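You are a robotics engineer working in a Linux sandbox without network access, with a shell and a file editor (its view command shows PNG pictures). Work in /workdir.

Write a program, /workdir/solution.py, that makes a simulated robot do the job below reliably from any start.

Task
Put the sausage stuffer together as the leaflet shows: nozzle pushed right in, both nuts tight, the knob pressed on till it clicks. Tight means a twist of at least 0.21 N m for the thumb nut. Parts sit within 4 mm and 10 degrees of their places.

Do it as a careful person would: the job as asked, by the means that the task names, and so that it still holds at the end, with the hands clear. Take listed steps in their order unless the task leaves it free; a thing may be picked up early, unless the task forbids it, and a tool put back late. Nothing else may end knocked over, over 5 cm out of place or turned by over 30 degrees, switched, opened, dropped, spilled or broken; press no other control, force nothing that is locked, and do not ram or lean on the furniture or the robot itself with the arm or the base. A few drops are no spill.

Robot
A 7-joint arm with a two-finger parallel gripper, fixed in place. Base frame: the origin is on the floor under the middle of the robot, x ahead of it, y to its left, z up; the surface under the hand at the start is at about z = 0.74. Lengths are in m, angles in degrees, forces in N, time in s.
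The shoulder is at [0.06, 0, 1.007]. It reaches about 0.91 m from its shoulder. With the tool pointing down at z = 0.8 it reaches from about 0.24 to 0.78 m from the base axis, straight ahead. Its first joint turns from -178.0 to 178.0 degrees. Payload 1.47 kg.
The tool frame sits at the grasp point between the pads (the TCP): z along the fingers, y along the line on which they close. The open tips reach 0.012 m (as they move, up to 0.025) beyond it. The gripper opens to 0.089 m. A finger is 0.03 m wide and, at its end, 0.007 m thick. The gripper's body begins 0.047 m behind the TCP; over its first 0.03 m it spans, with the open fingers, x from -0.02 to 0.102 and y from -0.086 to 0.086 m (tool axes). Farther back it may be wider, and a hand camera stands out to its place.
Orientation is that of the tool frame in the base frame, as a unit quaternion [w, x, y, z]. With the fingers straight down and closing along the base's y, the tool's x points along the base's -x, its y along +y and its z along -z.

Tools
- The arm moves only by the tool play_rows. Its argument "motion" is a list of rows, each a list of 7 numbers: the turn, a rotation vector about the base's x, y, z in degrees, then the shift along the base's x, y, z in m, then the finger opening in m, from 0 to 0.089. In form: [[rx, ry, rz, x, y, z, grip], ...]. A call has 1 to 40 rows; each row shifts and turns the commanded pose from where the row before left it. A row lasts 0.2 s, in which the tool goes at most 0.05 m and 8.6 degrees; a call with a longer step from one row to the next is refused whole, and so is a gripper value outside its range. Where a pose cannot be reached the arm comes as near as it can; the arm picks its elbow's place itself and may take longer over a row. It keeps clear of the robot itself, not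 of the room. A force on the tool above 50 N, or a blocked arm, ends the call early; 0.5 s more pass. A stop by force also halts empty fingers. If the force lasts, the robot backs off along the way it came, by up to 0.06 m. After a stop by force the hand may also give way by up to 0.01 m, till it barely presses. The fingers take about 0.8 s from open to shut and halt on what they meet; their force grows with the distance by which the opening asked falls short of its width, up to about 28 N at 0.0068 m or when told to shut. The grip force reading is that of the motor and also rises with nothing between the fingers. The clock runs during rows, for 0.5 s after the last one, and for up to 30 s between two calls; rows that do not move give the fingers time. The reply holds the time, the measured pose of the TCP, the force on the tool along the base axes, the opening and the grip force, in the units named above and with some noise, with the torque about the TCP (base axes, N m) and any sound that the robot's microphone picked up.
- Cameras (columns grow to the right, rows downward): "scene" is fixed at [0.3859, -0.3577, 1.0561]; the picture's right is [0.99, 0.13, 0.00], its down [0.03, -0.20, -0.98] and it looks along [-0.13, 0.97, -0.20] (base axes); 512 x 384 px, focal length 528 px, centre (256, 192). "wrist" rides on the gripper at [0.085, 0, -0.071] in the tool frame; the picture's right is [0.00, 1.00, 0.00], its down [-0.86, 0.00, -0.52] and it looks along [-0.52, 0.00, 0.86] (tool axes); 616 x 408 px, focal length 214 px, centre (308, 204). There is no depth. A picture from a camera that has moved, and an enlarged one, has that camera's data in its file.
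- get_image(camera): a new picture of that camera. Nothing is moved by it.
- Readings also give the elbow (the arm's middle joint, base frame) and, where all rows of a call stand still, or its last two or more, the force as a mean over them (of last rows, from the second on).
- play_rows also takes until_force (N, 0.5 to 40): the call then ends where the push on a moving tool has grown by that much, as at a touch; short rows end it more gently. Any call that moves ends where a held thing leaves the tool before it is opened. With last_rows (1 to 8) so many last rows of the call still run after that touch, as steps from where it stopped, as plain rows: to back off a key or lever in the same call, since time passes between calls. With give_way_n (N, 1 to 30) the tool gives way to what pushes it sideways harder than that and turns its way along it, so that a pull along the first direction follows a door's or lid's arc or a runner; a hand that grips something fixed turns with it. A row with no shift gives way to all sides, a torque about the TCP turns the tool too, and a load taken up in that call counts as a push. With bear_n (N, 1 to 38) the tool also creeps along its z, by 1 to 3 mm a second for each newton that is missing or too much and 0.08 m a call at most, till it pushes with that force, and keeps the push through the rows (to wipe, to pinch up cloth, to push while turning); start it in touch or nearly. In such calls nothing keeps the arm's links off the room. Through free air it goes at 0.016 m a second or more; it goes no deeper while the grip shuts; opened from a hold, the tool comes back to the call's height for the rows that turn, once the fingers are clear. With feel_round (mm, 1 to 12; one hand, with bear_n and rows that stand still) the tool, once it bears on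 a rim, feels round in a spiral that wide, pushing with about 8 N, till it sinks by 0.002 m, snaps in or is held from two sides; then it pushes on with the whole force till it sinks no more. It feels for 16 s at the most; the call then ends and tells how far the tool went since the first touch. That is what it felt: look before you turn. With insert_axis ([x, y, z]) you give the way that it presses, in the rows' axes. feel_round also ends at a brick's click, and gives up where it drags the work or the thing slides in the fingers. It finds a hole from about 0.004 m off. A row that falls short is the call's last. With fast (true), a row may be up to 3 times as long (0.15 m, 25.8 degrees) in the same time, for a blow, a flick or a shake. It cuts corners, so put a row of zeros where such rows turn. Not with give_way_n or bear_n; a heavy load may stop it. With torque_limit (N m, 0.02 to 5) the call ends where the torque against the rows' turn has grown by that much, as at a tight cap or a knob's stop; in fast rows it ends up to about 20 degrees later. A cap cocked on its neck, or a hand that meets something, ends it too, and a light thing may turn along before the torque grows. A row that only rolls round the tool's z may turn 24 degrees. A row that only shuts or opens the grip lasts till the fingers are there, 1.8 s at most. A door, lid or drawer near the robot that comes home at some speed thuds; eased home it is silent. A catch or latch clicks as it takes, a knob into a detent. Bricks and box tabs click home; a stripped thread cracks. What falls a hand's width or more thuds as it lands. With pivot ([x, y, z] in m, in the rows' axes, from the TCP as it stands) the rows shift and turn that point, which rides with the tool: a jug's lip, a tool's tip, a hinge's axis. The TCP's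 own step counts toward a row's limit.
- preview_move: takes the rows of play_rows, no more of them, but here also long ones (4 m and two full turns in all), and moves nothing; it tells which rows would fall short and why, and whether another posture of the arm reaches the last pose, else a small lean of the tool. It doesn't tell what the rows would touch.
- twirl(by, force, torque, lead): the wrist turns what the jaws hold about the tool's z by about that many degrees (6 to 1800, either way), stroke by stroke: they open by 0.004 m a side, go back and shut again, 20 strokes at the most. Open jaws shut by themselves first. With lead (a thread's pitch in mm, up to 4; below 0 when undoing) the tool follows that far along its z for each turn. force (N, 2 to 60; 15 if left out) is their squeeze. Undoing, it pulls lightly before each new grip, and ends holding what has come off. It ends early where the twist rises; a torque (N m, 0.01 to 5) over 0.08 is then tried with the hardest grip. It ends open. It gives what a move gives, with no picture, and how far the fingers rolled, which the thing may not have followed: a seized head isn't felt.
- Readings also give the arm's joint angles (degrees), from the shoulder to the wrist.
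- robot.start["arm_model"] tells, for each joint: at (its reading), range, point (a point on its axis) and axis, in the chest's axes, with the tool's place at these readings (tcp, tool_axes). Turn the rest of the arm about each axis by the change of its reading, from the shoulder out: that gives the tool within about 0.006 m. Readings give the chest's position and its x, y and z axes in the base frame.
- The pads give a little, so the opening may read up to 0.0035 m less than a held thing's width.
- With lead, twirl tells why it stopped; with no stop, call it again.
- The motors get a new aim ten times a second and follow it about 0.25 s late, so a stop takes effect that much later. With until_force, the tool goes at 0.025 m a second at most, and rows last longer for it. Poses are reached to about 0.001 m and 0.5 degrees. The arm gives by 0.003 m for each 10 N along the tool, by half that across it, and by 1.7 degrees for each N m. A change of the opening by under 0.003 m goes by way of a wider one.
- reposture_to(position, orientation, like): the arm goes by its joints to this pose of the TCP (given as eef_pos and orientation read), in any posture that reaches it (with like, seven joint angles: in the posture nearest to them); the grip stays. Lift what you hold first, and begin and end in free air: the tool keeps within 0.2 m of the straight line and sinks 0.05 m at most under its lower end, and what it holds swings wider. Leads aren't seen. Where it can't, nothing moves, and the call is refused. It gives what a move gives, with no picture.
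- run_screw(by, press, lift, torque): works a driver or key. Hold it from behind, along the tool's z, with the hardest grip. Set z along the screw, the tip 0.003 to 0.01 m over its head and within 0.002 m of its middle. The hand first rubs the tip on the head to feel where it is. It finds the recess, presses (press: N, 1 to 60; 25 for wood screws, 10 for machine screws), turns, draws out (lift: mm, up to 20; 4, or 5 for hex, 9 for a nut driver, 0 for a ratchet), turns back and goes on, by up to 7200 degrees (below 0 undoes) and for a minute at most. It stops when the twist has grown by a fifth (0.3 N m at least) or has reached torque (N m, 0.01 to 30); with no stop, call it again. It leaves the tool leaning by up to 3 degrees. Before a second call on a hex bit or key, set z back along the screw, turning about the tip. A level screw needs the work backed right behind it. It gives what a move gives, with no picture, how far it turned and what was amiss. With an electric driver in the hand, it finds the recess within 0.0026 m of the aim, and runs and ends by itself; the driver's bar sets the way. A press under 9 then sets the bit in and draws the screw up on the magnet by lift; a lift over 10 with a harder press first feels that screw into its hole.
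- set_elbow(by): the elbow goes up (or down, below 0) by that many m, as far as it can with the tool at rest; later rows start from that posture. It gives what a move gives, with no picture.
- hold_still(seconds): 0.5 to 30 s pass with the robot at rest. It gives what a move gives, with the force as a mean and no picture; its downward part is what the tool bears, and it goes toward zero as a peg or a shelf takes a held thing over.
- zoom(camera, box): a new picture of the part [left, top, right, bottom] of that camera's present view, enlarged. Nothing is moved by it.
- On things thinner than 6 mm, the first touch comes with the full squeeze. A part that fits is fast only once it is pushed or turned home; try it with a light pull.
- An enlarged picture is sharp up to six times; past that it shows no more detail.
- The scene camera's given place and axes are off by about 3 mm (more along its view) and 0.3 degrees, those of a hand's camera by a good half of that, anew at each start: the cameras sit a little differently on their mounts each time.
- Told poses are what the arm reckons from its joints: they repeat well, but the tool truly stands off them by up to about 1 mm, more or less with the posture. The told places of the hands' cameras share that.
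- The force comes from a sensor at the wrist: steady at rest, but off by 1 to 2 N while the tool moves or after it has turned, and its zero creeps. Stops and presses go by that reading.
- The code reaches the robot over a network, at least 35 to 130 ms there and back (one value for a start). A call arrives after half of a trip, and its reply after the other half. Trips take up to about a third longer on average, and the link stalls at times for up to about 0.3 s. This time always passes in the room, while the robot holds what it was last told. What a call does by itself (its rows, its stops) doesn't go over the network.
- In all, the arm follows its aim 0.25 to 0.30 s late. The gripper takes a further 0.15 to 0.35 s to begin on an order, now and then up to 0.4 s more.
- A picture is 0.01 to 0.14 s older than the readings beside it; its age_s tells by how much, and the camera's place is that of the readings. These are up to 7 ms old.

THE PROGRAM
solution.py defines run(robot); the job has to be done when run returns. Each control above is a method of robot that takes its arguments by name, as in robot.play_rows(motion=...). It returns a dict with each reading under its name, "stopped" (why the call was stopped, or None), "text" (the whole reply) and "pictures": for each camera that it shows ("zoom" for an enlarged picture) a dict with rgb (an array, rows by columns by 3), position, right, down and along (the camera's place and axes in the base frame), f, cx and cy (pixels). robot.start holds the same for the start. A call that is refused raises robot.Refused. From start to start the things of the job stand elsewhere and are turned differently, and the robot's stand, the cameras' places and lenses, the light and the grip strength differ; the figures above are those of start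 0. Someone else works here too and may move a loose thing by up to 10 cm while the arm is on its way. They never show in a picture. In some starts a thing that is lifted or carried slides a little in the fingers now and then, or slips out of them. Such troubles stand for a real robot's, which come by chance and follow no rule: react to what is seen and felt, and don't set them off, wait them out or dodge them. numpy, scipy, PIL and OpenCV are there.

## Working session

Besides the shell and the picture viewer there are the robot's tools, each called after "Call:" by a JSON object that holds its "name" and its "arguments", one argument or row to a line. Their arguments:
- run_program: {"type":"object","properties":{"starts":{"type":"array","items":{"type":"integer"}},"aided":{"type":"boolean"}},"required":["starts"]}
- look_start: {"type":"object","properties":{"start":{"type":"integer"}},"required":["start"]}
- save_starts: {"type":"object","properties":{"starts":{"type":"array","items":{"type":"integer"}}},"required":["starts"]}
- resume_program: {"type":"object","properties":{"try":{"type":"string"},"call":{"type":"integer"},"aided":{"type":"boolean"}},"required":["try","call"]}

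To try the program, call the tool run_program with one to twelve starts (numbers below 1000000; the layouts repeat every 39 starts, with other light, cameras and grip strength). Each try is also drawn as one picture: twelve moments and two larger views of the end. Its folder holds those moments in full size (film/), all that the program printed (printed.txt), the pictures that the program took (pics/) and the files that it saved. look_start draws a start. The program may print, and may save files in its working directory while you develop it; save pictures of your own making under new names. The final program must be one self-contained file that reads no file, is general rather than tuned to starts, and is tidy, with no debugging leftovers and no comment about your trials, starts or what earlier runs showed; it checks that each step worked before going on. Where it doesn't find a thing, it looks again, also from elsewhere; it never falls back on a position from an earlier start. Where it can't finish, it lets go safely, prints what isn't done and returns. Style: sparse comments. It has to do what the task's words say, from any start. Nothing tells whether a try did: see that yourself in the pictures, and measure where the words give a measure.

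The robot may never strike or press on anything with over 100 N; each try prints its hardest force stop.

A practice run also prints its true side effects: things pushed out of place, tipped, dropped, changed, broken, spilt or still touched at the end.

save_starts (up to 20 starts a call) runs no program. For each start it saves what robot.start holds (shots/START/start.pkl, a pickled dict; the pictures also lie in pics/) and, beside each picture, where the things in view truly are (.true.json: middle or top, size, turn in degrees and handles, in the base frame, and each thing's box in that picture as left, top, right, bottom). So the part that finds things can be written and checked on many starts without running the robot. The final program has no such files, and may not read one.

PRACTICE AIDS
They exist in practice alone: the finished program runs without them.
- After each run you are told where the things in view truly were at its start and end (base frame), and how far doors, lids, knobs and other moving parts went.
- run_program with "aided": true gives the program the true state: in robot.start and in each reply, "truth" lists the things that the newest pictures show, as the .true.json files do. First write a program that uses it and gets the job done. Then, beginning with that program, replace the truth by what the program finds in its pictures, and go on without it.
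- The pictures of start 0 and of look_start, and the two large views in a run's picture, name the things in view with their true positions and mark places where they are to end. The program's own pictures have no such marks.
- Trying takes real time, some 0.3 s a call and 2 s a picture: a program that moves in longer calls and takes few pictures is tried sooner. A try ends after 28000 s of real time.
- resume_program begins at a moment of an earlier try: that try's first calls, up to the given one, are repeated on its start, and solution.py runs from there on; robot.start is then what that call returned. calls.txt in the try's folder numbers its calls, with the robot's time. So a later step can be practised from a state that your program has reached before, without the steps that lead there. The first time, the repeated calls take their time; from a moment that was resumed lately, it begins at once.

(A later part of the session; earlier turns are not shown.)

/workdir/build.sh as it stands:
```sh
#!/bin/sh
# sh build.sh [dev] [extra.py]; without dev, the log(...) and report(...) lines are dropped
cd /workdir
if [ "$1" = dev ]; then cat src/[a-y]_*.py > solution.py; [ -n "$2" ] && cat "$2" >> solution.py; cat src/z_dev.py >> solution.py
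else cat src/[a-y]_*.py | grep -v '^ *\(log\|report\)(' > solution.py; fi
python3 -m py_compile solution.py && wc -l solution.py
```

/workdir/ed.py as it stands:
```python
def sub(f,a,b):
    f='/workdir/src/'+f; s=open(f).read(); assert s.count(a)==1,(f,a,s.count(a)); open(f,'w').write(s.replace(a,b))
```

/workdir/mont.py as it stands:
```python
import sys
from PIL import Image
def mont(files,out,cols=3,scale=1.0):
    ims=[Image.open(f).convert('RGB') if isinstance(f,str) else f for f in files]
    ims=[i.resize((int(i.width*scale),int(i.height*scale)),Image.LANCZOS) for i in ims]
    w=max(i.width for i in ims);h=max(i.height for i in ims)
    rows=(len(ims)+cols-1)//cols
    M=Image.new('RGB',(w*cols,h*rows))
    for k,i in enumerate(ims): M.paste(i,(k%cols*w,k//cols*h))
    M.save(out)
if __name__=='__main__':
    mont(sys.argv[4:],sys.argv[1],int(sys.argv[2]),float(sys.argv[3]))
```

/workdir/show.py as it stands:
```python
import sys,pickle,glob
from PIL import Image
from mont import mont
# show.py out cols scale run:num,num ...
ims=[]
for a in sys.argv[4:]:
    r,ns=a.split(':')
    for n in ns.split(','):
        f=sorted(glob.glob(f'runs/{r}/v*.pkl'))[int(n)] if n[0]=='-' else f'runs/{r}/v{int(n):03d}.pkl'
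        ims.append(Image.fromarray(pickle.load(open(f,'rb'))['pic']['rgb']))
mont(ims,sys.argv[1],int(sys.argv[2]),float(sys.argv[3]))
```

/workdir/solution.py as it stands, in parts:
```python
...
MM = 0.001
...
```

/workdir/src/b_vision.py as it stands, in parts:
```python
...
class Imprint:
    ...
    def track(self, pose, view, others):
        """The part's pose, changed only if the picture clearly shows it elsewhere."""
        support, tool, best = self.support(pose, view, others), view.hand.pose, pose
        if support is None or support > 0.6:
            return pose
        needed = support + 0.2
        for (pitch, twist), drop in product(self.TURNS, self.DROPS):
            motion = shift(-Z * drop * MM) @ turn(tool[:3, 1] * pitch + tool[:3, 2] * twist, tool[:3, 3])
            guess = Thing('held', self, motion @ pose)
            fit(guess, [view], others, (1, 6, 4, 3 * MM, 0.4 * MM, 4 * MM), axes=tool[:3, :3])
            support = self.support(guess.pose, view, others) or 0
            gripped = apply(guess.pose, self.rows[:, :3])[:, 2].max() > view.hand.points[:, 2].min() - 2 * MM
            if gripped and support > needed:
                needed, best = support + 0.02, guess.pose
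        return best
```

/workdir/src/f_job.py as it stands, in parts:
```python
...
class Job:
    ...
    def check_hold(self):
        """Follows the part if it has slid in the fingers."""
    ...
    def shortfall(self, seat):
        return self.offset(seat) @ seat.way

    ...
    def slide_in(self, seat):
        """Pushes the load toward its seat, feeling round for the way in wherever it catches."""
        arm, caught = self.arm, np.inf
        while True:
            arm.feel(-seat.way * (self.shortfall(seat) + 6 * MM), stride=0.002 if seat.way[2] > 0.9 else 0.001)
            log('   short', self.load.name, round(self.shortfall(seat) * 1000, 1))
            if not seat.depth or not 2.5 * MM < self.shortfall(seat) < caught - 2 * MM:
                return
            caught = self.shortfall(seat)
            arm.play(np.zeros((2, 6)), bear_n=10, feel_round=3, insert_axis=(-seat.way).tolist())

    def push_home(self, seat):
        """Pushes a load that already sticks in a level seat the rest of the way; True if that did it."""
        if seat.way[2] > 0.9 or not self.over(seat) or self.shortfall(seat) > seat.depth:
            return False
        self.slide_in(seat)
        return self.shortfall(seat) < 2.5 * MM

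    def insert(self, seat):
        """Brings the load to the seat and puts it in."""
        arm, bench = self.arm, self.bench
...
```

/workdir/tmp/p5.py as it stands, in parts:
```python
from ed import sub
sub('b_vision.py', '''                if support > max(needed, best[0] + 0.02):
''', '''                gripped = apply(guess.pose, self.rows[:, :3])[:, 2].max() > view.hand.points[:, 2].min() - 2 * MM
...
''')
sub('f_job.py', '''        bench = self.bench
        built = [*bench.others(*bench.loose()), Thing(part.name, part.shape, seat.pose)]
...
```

```bash
cd /workdir && export OMP_NUM_THREADS=1 PYTHONPATH=.:$PYTHONPATH && awk '/#6[6-9] /{p=1} /#95 /{p=0} p' runs/029_start86/log.txt | cut -c1-175 | sed 's/stopped in row \([0-9]*\): the force on the tool changed.*/TOUCH r\1/; s/ q=\[[^]]*\]//' ; python3 show.py tmp/a.png 3 0.8 029_start86:69,74,82
```

```text
  #66 pic wrist f=214 look<check_surroundings<take
  #67 take<carry<bring t=226/710 p=[0.0438, 0.6235, 0.9005] F=[-0.1, 0.2, 0.4] g=0.078 
  #68 feel<take<carry t=229/713 p=[0.0435, 0.6226, 0.8455] F=[0.2, -0.1, 0.2] g=0.078 
  #69 grip<take<carry t=230/716 p=[0.0433, 0.6228, 0.8458] F=[0.0, 0.2, 0.0] g=0.0576 
  #70 pic wrist f=353 look<look_at_load<take
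   @ barrel gripped, 126 edges c=[ 50.7 614.3 809. ] tilt=0.1 yaw=39.6 ERR=[-0.3  0.3 -0. ] true tilt=0 yaw=39.0
  #71 nudge<lift<carry t=232/720 p=[0.0437, 0.623, 0.8754] F=[0.1, -0.3, -2.1] g=0.0576 
  #72 pic wrist f=353 look<look_at_load<check_hold
   hold barrel 0.89 [ 0. -0.  0.] [ 0. -0. -0.]
   @ barrel held c=[ 51.  614.5 838.6] tilt=0.1 yaw=39.6 ERR=[ 0.   0.5 -0.4] true tilt=0 yaw=39.0
  #73 go<travel<insert t=240/737 p=[0.2404, 0.5101, 0.8931] F=[-2.1, -0.7, 5.7] g=0.0592 
  #74 pic wrist f=352 look<look_at_load<check_hold
   hold barrel 0.49 [ 0.2 -0.6  0.1] [-2.6 -0.2  2.5]
   @ barrel held c=[234.1 500.4 854. ] tilt=0.9 yaw=-45.1 ERR=[ 6.1  5.4 17. ] true tilt=10 yaw=-40.0
  #75 pic wrist f=729 look<insert<carry
   @ frame assembly 0.67 0.34 c=[240.7 509.2 830.5] tilt=0.0 yaw=-44.6 ERR=[0.7 0.2 0.5] true tilt=0 yaw=-45.0
   @ frame as base c=[240.7 509.2 830.5] tilt=0.0 yaw=-44.6 ERR=[0.7 0.2 0.5] true tilt=0 yaw=-45.0
  #76 place_exactly<insert<carry t=242/743 p=[0.2419, 0.5116, 0.892] F=[-0.4, -3.5, 15.2] g=0.0596 
  #77 feel<slide_in<insert t=243/747 p=[0.2442, 0.5139, 0.891] F=[-0.6, -0.9, 1.9] g=0.0592 TOUCH r5
   short barrel 28.7
  #78 slide_in<insert<carry t=254/774 p=[0.2406, 0.5128, 0.8813] F=[0.2, -0.7, -0.4] g=0.0568 stopped in row 2: it sank and bears again, or is 
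  #79 feel<slide_in<insert t=255/778 p=[0.2406, 0.5128, 0.8812] F=[-0.2, -0.6, 0.2] g=0.0568 TOUCH r4
   short barrel 18.9
  #80 slide_in<insert<carry t=272/821 p=[0.2384, 0.5118, 0.8803] F=[-0.4, -2.5, 5.1] g=0.0564  the tool went since the first touch: [-0.0026, -
  #81 feel<slide_in<insert t=273/824 p=[0.2389, 0.512, 0.8804] F=[0.0, -0.3, 0.4] g=0.0564 TOUCH r3
   short barrel 18.1
  #82 pic wrist f=361 look<look_at_load<check_hold
   hold barrel 0.56 [-0.3  5.8 -0.1] [ 9.6  0.4 18.5]
   @ barrel held c=[229.6 504.9 822.5] tilt=5.8 yaw=-41.7 ERR=[-3.4  3.9 -1.5] true tilt=1 yaw=-36.0
  #83 grip<release<carry t=275/827 p=[0.2377, 0.5115, 0.8804] F=[0.1, -0.1, 0.0] g=0.0772 
  #84 nudge<release<carry t=276/829 p=[0.2382, 0.5113, 0.9119] F=[0.1, 0.0, 0.1] g=0.0772 
  #85 go<travel<views_round t=279/830 p=[0.2271, 0.5056, 0.975] F=[0.0, -0.2, 0.1] g=0.0772 
  #86 grip<views_round<verify t=280/831 p=[0.2271, 0.5055, 0.975] F=[0.2, -0.2, 0.1] g=0.0884 
  #87 pic wrist f=572 look<views_round<verify
  #88 go<travel<views_round t=287/836 p=[0.2271, 0.5054, 0.9751] F=[0.0, 0.0, 0.0] g=0.0884 
  #89 pic wrist f=709 look<views_round<verify
   @ frame assembly 0.73 0.70 c=[241.  509.2 830.5] tilt=0.0 yaw=-44.7 ERR=[1.  0.2 0.5] true tilt=0 yaw=-45.0
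   verify barrel [-0.  -0.2  8. ] [-0.3 -0.  -0.6] 0.68
   @ barrel verified c=[233.8 500.  822.3] tilt=0.2 yaw=-36.7 ERR=[ 0.8  0.  -0.7] true tilt=0 yaw=-37.0
  #90 nudge<withdraw<attempt t=289/839 p=[0.2277, 0.5055, 1.0602] F=[0.0, 0.1, 0.1] g=0.0884 
  #91 go<travel<take t=291/840 p=[0.2398, 0.5089, 0.9134] F=[-0.1, 0.1, 0.1] g=0.0772 
  #92 pic wrist f=591 look<refit<take
   @ barrel refit 0.67 moved 0.0 c=[233.7 500.  822.3] tilt=0.2 yaw=-37.3 ERR=[ 0.7  0.  -0.7] true tilt=0 yaw=-37.0
  #93 pic wrist f=214 look<check_surroundings<take
  #94 take<carry<bring t=292/844 p=[0.2397, 0.5091, 0.9138] F=[-0.1, 0.0, 0.1] g=0.0772 Traceback (most recent call last):
  File "/workdir/show.py", line 10, in <module>
    ims.append(Image.fromarray(pickle.load(open(f,'rb'))['pic']['rgb']))
                                           ~~~~^^^^^^^^
FileNotFoundError: [Errno 2] No such file or directory: 'runs/029_start86/v069.pkl'
```

View /workdir/tmp/a.png

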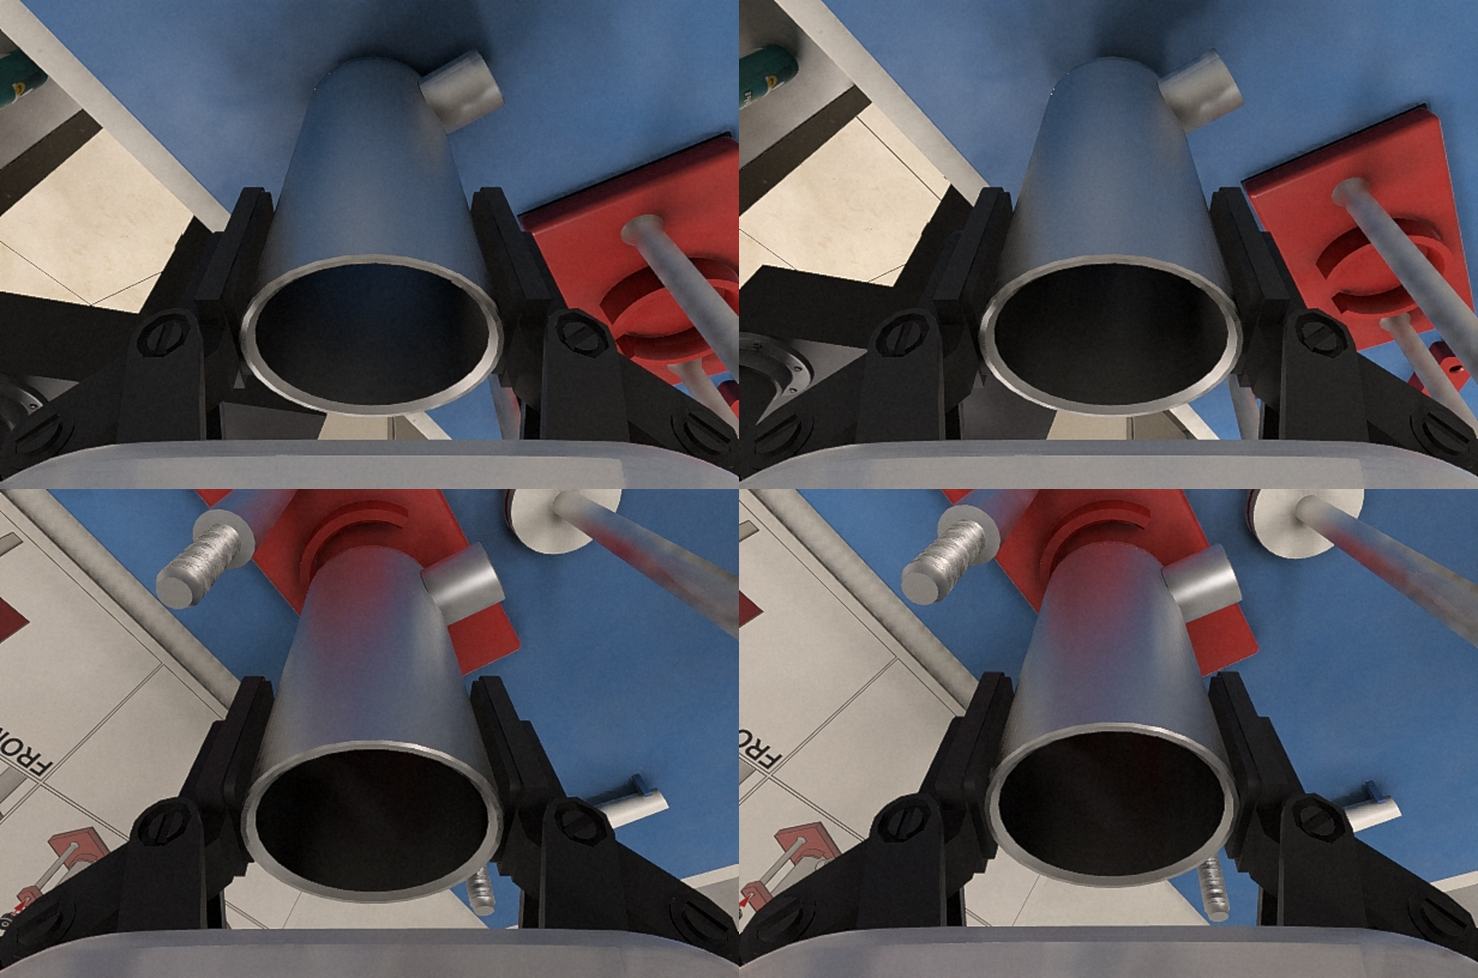

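```bash
cd /workdir && export OMP_NUM_THREADS=1 PYTHONPATH=.:$PYTHONPATH && python3 - <<'E'
from ed import sub
sub('b_vision.py','        needed = support + 0.2\n','        needed = max(support + 0.2, 0.66)\n')
sub('f_job.py','''        """Pushes the load toward its seat, feeling round for the way in wherever it catches."""
''','''        """Pushes the load toward its seat, feeling round for the way in wherever it catches; True if it never did."""
''')
sub('f_job.py','''            if not seat.depth or not 2.5 * MM < self.shortfall(seat) < caught - 2 * MM:
                return
''','''            if not seat.depth or not 2.5 * MM < self.shortfall(seat) < caught - 2 * MM:
                return caught == np.inf and self.shortfall(seat) < 2.5 * MM
''')
sub('f_job.py','''            self.slide_in(seat)
            if self.shortfall(seat) > 2.5 * MM:
                self.check_hold()
            if self.shortfall(seat) < (3 * MM if seat.depth else 8 * MM):
''','''            if not self.slide_in(seat):
                self.check_hold()
            if self.shortfall(seat) < (max(seat.depth / 4, 3 * MM) if seat.depth else 8 * MM):
''')
E
python3 t_trk.py 029 030 031 | grep -v ^ok; for d in runs/031_*; do echo $d $(stat -c %y $d/log.txt $d/solution.py | cut -c12-19) $(grep -o 't=[0-9]*/[0-9]*' $d/log.txt | tail -1); done
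```

```text
BAD 029_start86 74 barrel before 21.0mm 10deg s=0.31 after 21.0mm 10deg s=0.31 dyaw=-5.1 1.3s
BAD 029_start93 242 ring before 1.2mm 15deg s=0.52 after 12.7mm 9deg s=1.00 dyaw=18.8 0.6s
BAD 029_start93 244 ring before 12.0mm 19deg s=0.10 after 4.9mm 19deg s=0.82 dyaw=27.8 0.7s
BAD 029_start93 252 ring before 5.0mm 20deg s=0.17 after 15.4mm 7deg s=0.90 dyaw=26.0 0.7s
BAD 029_start93 254 ring before 15.7mm 7deg s=-1.00 after 15.7mm 7deg s=-1.00 dyaw=26.0 0.0s
BAD 031_start125 180 piston before 5.6mm 1deg s=-1.00 after 5.6mm 1deg s=-1.00 dyaw=-76.5 0.0s
BAD 031_start125 182 piston before 4.4mm 0deg s=-1.00 after 4.4mm 0deg s=-1.00 dyaw=-76.5 0.0s
BAD 031_start125 189 piston before 11.2mm 13deg s=0.43 after 11.2mm 13deg s=0.43 dyaw=-73.0 1.3s
BAD 031_start125 191 piston before 12.5mm 15deg s=0.30 after 12.5mm 15deg s=0.30 dyaw=-72.9 1.3s
BAD 031_start125 217 piston before 11.3mm 14deg s=0.24 after 11.3mm 14deg s=0.24 dyaw=-71.6 1.3s
601 611
runs/031_start117 09:53:30 09:24:43 t=962/1725
runs/031_start120 09:51:56 09:25:18 t=894/1595
runs/031_start122 09:49:55 09:24:54 t=863/1500
runs/031_start125 10:02:40 09:23:58 t=1111/2321
runs/031_start128 09:49:36 09:25:19 t=806/1455
runs/031_start131 09:59:54 09:24:50 t=1202/2103
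runs/031_start134 09:53:12 09:25:18 t=1014/1672
runs/031_start137 09:49:10 09:25:17 t=791/1432
runs/031_start79 09:54:09 09:23:59 t=1058/1809
runs/031_start91 09:48:53 09:24:00 t=804/1492
runs/031_start96 09:53:35 09:24:43 t=999/1730
runs/031_start97 09:50:00 09:23:55 t=856/1564
```

```bash
cd /workdir && grep -h "short " runs/03[01]_*/log.txt | awk '{v=$NF; if (v>2.5 || v<-3) print}' | sort | uniq -c | awk '{printf "%s | ", $0} END {print ""}' | sed 's/  */ /g'; for s in 79 96 122 134; do echo "== $s"; grep -n "missing\|left the tool\|studied\|STEP" runs/031_start$s/log.txt | cut -c1-150 | sed 's/ F=.*stopped/ /'; done
```

```text
 1 short barrel 10.0 | 1 short barrel 10.1 | 1 short barrel 10.4 | 1 short barrel 11.3 | 1 short barrel 5.0 | 1 short barrel 8.8 | 1 short barrel 8.9 | 1 short knob -3.4 | 1 short piston 27.1 | 1 short piston 27.4 | 1 short piston 34.6 | 1 short piston 39.5 | 1 short piston 42.8 | 1 short piston 46.1 | 1 short piston 49.5 | 1 short piston 5.0 | 1 short piston 5.4 | 1 short piston 54.1 | 1 short piston 57.4 | 2 short piston 6.3 | 1 short piston 61.0 | 1 short piston 64.6 | 1 short piston 69.5 | 1 short second nut 3.0 | 1 short second nut 5.0 | 1 #193 place_exactly<insert<carry t=522/1159 p=[0.2431, 0.5148, 0.9891] F=[0.7, 0.5, -3.2] g=0.0116 q=[75, 57, -16, 27, 11, 127, -7] out of reach, approached as far as the arm can: row 2 (row 2: the arm is stretched; short by 0.011 m and 6.0 degrees) | 
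== 79
1:STEP barrel in the frame
25:   @ crossbar studied 0.89 c=[ 535.2 -160.3  760.5] tilt=0.0 yaw=131.9 ERR=[0.2 0.7 0.5] true tilt=0 yaw=132.0
33:   @ barrel studied 0.64 c=[309.5 240.6 809. ] tilt=0.0 yaw=145.0 ERR=[-0.5 -0.4  0. ] true tilt=0 yaw=145.0
42:   @ knob studied 0.84 c=[ 316.1 -261.2  771. ] tilt=0.0 yaw=-0.0 ERR=[ 0.1 -0.2  0. ] true tilt=0 yaw=83.0
49:   @ stop ring studied 0.89 c=[280.3  88.4 748.9] tilt=0.0 yaw=0.0 ERR=[ 0.3 -0.6 -0.1] true tilt=0 yaw=159.0
89:STEP nozzle pushed in
150:STEP piston in the barrel
188:STEP crossbar on the posts
222:STEP first nut tight
231:   @ first nut studied 0.00 none
245:   @ first nut studied 0.88 c=[457.  -65.9 763. ] tilt=0.0 yaw=-0.0 ERR=[-0.   0.1  0. ] true tilt=0 yaw=38.0
296:STEP second nut tight
346:STEP stop ring on the rod
381:STEP knob clicked on
395:  #263 go<travel<insert t=918/1643 p=[0.5148, -0.1177, 0.8373]  in row 21: the held
411:   @ knob studied 0.88 c=[ 511.  -140.2  771. ] tilt=0.0 yaw=0.0 ERR=[ 0.  -0.2  0. ] true tilt=0 yaw=119.0
425:  #287 go<travel<insert t=970/1703 p=[0.5055, 0.0185, 0.961]  in row 19: the held 
442:   @ knob studied 0.88 c=[512.9 -40.4 771. ] tilt=0.0 yaw=-0.0 ERR=[-0.1  0.6  0. ] true tilt=0 yaw=133.0
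478:STEP last check of the nozzle
== 96
1:STEP barrel in the frame
29:   @ barrel studied 0.68 c=[340.3 169.1 809. ] tilt=0.0 yaw=-154.5 ERR=[ 0.3 -0.9  0. ] true tilt=0 yaw=-154.0
37:   @ knob studied 0.87 c=[312. -86. 771.] tilt=0.0 yaw=-0.0 ERR=[ 0. -0.  0.] true tilt=0 yaw=57.0
45:   @ second nut studied 0.64 c=[285.2 -14.1 755. ] tilt=90.9 yaw=-78.1 ERR=[ 0.2 -0.1  1. ] true tilt=90 yaw=102.0
80:STEP nozzle pushed in
115:STEP piston in the barrel
154:STEP crossbar on the posts
188:STEP first nut tight
239:STEP second nut tight
267:   @ second nut studied 0.67 c=[418.5 -18.3 768.4] tilt=90.0 yaw=-60.0 ERR=[ 0.5 -0.3  0.4] true tilt=90 yaw=120.0
367:STEP stop ring on the rod
402:STEP knob clicked on
416:  #273 go<travel<insert t=911/1633 p=[0.5004, 0.1213, 0.9667]  in row 31: the held t
432:   @ knob studied 0.87 c=[509.8  68.6 771. ] tilt=0.0 yaw=0.0 ERR=[-0.2  0.6  0. ] true tilt=0 yaw=88.0
467:STEP last check of the nozzle
== 122
1:STEP barrel in the frame
26:   @ barrel studied 0.55 c=[675.3 235.7 809. ] tilt=0.0 yaw=-64.9 ERR=[ 1.3  0.7 -0. ] true tilt=0 yaw=-65.0
32:   @ piston studied 0.76 c=[467.2 187.3 837.5] tilt=0.0 yaw=0.0 ERR=[0.2 0.3 0.5] true tilt=0 yaw=-66.0
40:   @ stop ring studied 0.97 c=[476.4 -16.1 762.9] tilt=0.0 yaw=0.0 ERR=[ 0.4 -0.1 -0.1] true tilt=0 yaw=-10.0
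77:STEP nozzle pushed in
113:STEP piston in the barrel
150:STEP crossbar on the posts
186:STEP first nut tight
239:STEP second nut tight
248:   @ second nut studied 0.00 none
261:   @ second nut studied 0.88 c=[520.4  -8.4 763. ] tilt=0.0 yaw=0.0 ERR=[-0.6 -0.4  0. ] true tilt=0 yaw=-146.0
316:STEP stop ring on the rod
350:STEP knob clicked on
384:STEP last check of the nozzle
== 134
1:STEP barrel in the frame
26:   @ barrel studied 0.71 c=[474.6 235.  809. ] tilt=0.0 yaw=-64.8 ERR=[ 0.6  0.  -0. ] true tilt=0 yaw=-65.0
34:   @ knob studied 0.71 c=[ 251.1 -230.6  771. ] tilt=0.0 yaw=0.0 ERR=[0.1 0.4 0. ] true tilt=0 yaw=-76.0
41:   @ stop ring studied 0.78 c=[238.5 227.3 751.8] tilt=89.5 yaw=92.5 ERR=[-0.5 -0.7  0.8] true tilt=90 yaw=-87.0
49:   @ second nut studied 0.71 c=[ 239.4 -142.   755.4] tilt=56.2 yaw=-92.6 ERR=[0.4 0.  1.4] true tilt=56 yaw=68.0
85:STEP nozzle pushed in
121:STEP piston in the barrel
159:STEP crossbar on the posts
194:STEP first nut tight
246:STEP second nut tight
322:STEP stop ring on the rod
352:   @ stop ring studied 0.85 c=[307.4 268.6 766.9] tilt=90.8 yaw=120.6 ERR=[-0.6 -0.4  1.9] true tilt=90 yaw=-59.0
361:   @ stop ring studied 0.00 none
375:   @ stop ring studied 0.82 c=[325.6 192.1 766.6] tilt=92.3 yaw=136.3 ERR=[-0.4 -0.9  1.6] true tilt=90 yaw=-44.0
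437:STEP knob clicked on
473:STEP last check of the nozzle
```

```bash
cd /workdir && for f in runs/03[01]_*/log.txt; do grep -q "short barrel \(1[0-9]\|[5-9]\)\." $f && { echo "== $f"; grep -B9 -A6 -m1 "short barrel \(1[0-9]\|[5-9]\)\." $f | grep -v "pic wrist\|as base" | cut -c1-200 | sed 's/stopped in row \([0-9]*\): the force on the tool changed.*/TOUCH r\1/; s/ q=\[[^]]*\]//'; }; done 2>&1 | head -90
```

```text
== runs/030_start93/log.txt
  #49 go<travel<insert t=175/569 p=[0.3474, 0.4743, 0.8993] F=[0.3, 0.8, -1.3] g=0.0581 
   hold barrel 0.88 [ 0.  0. -0.] [0. 0. 0.]
   @ barrel held c=[339.2 466.3 862.7] tilt=0.3 yaw=-45.3 ERR=[ 0.2  0.3 -0.3] true tilt=0 yaw=-46.0
   @ frame assembly 0.70 0.38 c=[346.7 474.  830.5] tilt=0.0 yaw=-45.0 ERR=[ 0.7 -0.   0.5] true tilt=0 yaw=-45.0
  #52 place_exactly<insert<carry t=177/573 p=[0.347, 0.4739, 0.8781] F=[0.4, 0.3, -1.1] g=0.0581 
  #53 feel<slide_in<insert t=179/577 p=[0.347, 0.4747, 0.8696] F=[0.1, 0.3, -1.8] g=0.0581 TOUCH r8
   short barrel 10.0
  #54 slide_in<insert<carry t=182/586 p=[0.3469, 0.4737, 0.8591] F=[0.0, -0.2, -1.5] g=0.0581 stopped in row 2: it sank and bears again, or is held from two sides;  the
  #55 feel<slide_in<insert t=183/589 p=[0.3469, 0.4739, 0.8592] F=[-0.1, -0.1, -1.9] g=0.0581 TOUCH r3
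   short barrel -0.4
  #56 grip<release<carry t=184/591 p=[0.347, 0.4741, 0.8594] F=[0.2, 0.1, 0.0] g=0.0772 
  #57 nudge<release<carry t=186/592 p=[0.3473, 0.4738, 0.9096] F=[0.0, -0.1, -0.3] g=0.0772 
  #58 go<travel<views_round t=188/594 p=[0.3398, 0.4666, 0.9755] F=[-0.1, 0.5, -0.5] g=0.0772 
== runs/030_start95/log.txt
   hold barrel 0.83 [0. 0. 0.] [ 0. -0.  0.]
   @ barrel held c=[419.   90.7 862.4] tilt=0.3 yaw=-90.0 ERR=[ 1.  -0.3  0.4] true tilt=0 yaw=-90.0
   @ frame assembly 0.84 0.51 c=[430.8  90.3 830.5] tilt=0.0 yaw=-90.3 ERR=[0.8 0.3 0.5] true tilt=0 yaw=-90.0
  #52 place_exactly<insert<carry t=208/645 p=[0.4301, 0.0909, 0.8769] F=[0.2, 0.0, -2.0] g=0.058 
  #53 place_exactly<insert<carry t=209/646 p=[0.4313, 0.0899, 0.8766] F=[0.0, -0.1, -2.0] g=0.058 
  #54 feel<slide_in<insert t=211/650 p=[0.4314, 0.0903, 0.8699] F=[0.0, -0.2, -2.0] g=0.058 TOUCH r7
   short barrel 11.3
  #55 slide_in<insert<carry t=214/658 p=[0.4305, 0.0903, 0.8584] F=[-0.8, -0.2, -0.3] g=0.058 stopped in row 2: it sank and bears again, or is held from two sides;  th
  #56 feel<slide_in<insert t=216/661 p=[0.4302, 0.0903, 0.8585] F=[0.4, -0.1, -1.7] g=0.058 TOUCH r3
   short barrel -0.1
  #57 grip<release<carry t=217/662 p=[0.4304, 0.0903, 0.8586] F=[0.6, 0.1, 0.1] g=0.0775 
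  #58 nudge<release<carry t=219/664 p=[0.4301, 0.0909, 0.909] F=[0.3, -0.2, -0.1] g=0.0775 
  #59 go<travel<views_round t=220/667 p=[0.4186, 0.0898, 0.9751] F=[0.3, -0.4, -0.3] g=0.0775 
== runs/031_start117/log.txt
   hold barrel 0.9 [ 0.  0. -0.] [0. 0. 0.]
   @ barrel held c=[338.7 536.  862.4] tilt=0.1 yaw=-45.2 ERR=[0.7 0.  0.4] true tilt=0 yaw=-45.0
   @ frame assembly 0.78 0.48 c=[346.5 544.  830.5] tilt=0.0 yaw=-45.0 ERR=[ 0.5 -0.   0.5] true tilt=0 yaw=-45.0
  #39 place_exactly<insert<carry t=149/609 p=[0.346, 0.5435, 0.8791] F=[0.3, -0.1, -2.1] g=0.0567 
  #40 place_exactly<insert<carry t=150/610 p=[0.3464, 0.5445, 0.8783] F=[0.2, -0.1, -1.9] g=0.0567 
  #41 feel<slide_in<insert t=152/613 p=[0.3462, 0.5446, 0.8692] F=[0.1, -0.2, -2.1] g=0.0567 TOUCH r7
   short barrel 8.8
  #42 slide_in<insert<carry t=170/650 p=[0.3455, 0.5457, 0.8599] F=[1.1, -5.1, 8.0] g=0.0564  the tool went since the first touch: [-0.0011, 0.0011, -0.0003]
  #43 feel<slide_in<insert t=172/654 p=[0.3458, 0.5459, 0.8599] F=[-0.7, -0.6, 0.3] g=0.0564 TOUCH r3
   short barrel -0.5
  #44 grip<release<carry t=173/658 p=[0.3459, 0.546, 0.86] F=[0.1, 0.1, 0.0] g=0.0732 
  #45 nudge<release<carry t=175/659 p=[0.346, 0.5463, 0.9139] F=[0.2, 0.0, 0.1] g=0.0732 
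  #46 go<travel<views_round t=177/661 p=[0.3381, 0.5384, 0.9754] F=[-0.2, -0.1, -0.2] g=0.0732 
== runs/031_start131/log.txt
  #51 go<travel<insert t=215/699 p=[0.3122, 0.4388, 0.8984] F=[-0.2, -0.3, -1.9] g=0.0572 
   hold barrel 0.71 [ 0.1  5.8 -0.1] [10.6 -0.1  3.3]
   @ barrel held c=[305.3 425.9 859.1] tilt=5.5 yaw=-44.6 ERR=[ 3.3 -5.1 -2.9] true tilt=0 yaw=-48.0
   @ frame assembly 0.85 0.49 c=[312.1 438.5 830.5] tilt=0.0 yaw=-45.1 ERR=[1.1 0.5 0.5] true tilt=0 yaw=-45.0
  #54 place_exactly<insert<carry t=218/707 p=[0.3122, 0.4395, 0.8818] F=[-0.1, -0.1, -1.8] g=0.0572 
  #55 feel<slide_in<insert t=220/711 p=[0.3116, 0.4395, 0.872] F=[-0.1, 0.0, -2.2] g=0.0572 TOUCH r8
   short barrel 8.9
  #56 slide_in<insert<carry t=238/757 p=[0.3121, 0.4389, 0.869] F=[-2.0, -2.3, 7.4] g=0.0564  the tool went since the first touch: [0.0001, -0.0013, -0.0027]
  #57 feel<slide_in<insert t=239/761 p=[0.3114, 0.4384, 0.8681] F=[-0.1, -0.4, -1.6] g=0.0564 TOUCH r4
   short barrel 5.0
  #58 slide_in<insert<carry t=256/807 p=[0.3126, 0.4376, 0.865] F=[-1.8, -2.1, 6.8] g=0.0564  the tool went since the first touch: [0.0002, -0.0011, -0.0032]
  #59 feel<slide_in<insert t=258/811 p=[0.3124, 0.4374, 0.8643] F=[0.1, 0.0, -2.3] g=0.0564 TOUCH r4
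   short barrel 1.2
== runs/031_start137/log.txt
   hold barrel 0.85 [-0.  0. -0.] [-0. -0. -0.]
   @ barrel held c=[468.9  40.8 862.6] tilt=0.3 yaw=-89.9 ERR=[-0.1  0.8 -0.4] true tilt=0 yaw=-90.0
   @ frame assembly 0.81 0.48 c=[479.7  40.5 830.5] tilt=0.0 yaw=-89.9 ERR=[-0.3  0.5  0.5] true tilt=0 yaw=-90.0
  #33 place_exactly<insert<carry t=112/469 p=[0.48, 0.0416, 0.8778] F=[-0.2, 0.2, -1.7] g=0.0572 
  #34 place_exactly<insert<carry t=113/470 p=[0.4801, 0.04, 0.8773] F=[-0.2, 0.2, -1.9] g=0.0572 
  #35 feel<slide_in<insert t=115/471 p=[0.4806, 0.0401, 0.8701] F=[0.1, -0.1, -1.9] g=0.0572 TOUCH r6
   short barrel 10.4
  #36 slide_in<insert<carry t=118/476 p=[0.4793, 0.0404, 0.8596] F=[0.8, 0.2, -1.9] g=0.0572 stopped in row 2: it sank and bears again, or is held from two sides;  the t
  #37 feel<slide_in<insert t=119/479 p=[0.4791, 0.0405, 0.8597] F=[0.3, 0.5, -2.4] g=0.0572 TOUCH r3
   short barrel -0.0
  #38 grip<release<carry t=120/480 p=[0.4795, 0.0404, 0.8598] F=[-0.4, 0.1, 0.3] g=0.0781 
  #39 nudge<release<carry t=122/481 p=[0.4789, 0.0405, 0.909] F=[-0.2, 0.2, 0.3] g=0.0781 
  #40 go<travel<views_round t=124/482 p=[0.4686, 0.0405, 0.975] F=[-0.1, 0.1, 0.1] g=0.0781 
== runs/031_start97/log.txt
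  #40 go<travel<insert t=145/530 p=[0.4306, 0.14, 0.8989] F=[-0.2, 0.5, -1.3] g=0.0575 
   hold barrel 0.75 [-0. -0.  0.] [ 0. -0.  0.]
   @ barrel held c=[419.3 140.3 862.3] tilt=0.3 yaw=-89.9 ERR=[0.3 0.3 0.3] true tilt=0 yaw=-90.0
   @ frame assembly 0.82 0.41 c=[430.1 139.9 830.5] tilt=0.0 yaw=-90.0 ERR=[ 0.1 -0.1  0.5] true tilt=0 yaw=-90.0
  #43 place_exactly<insert<carry t=147/533 p=[0.4301, 0.1401, 0.8781] F=[-0.4, 0.4, -1.3] g=0.0575 
  #44 feel<slide_in<insert t=149/537 p=[0.4297, 0.1399, 0.8697] F=[-0.1, -0.3, -2.0] g=0.0575 TOUCH r8
   short barrel 10.1
  #45 slide_in<insert<carry t=152/543 p=[0.4297, 0.1395, 0.8596] F=[0.5, 0.0, -2.0] g=0.0575 stopped in row 2: it sank and bears again, or is held from two sides;  the
  #46 feel<slide_in<insert t=153/545 p=[0.4299, 0.1396, 0.8598] F=[-0.3, -0.1, -2.1] g=0.0575 TOUCH r3
   short barrel 0.2
  #47 grip<release<carry t=154/547 p=[0.4301, 0.1397, 0.8599] F=[0.1, 0.0, 0.0] g=0.0773 
  #48 nudge<release<carry t=156/549 p=[0.4297, 0.14, 0.9096] F=[-0.3, -0.2, -0.1] g=0.0773 
  #49 go<travel<views_round t=158/550 p=[0.4188, 0.1399, 0.9741] F=[0.0, 0.0, 0.2] g=0.0773 
```

```bash
cd /workdir && sh build.sh dev && cp -r src tmp/src_032
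```

```text
1938 solution.py
```

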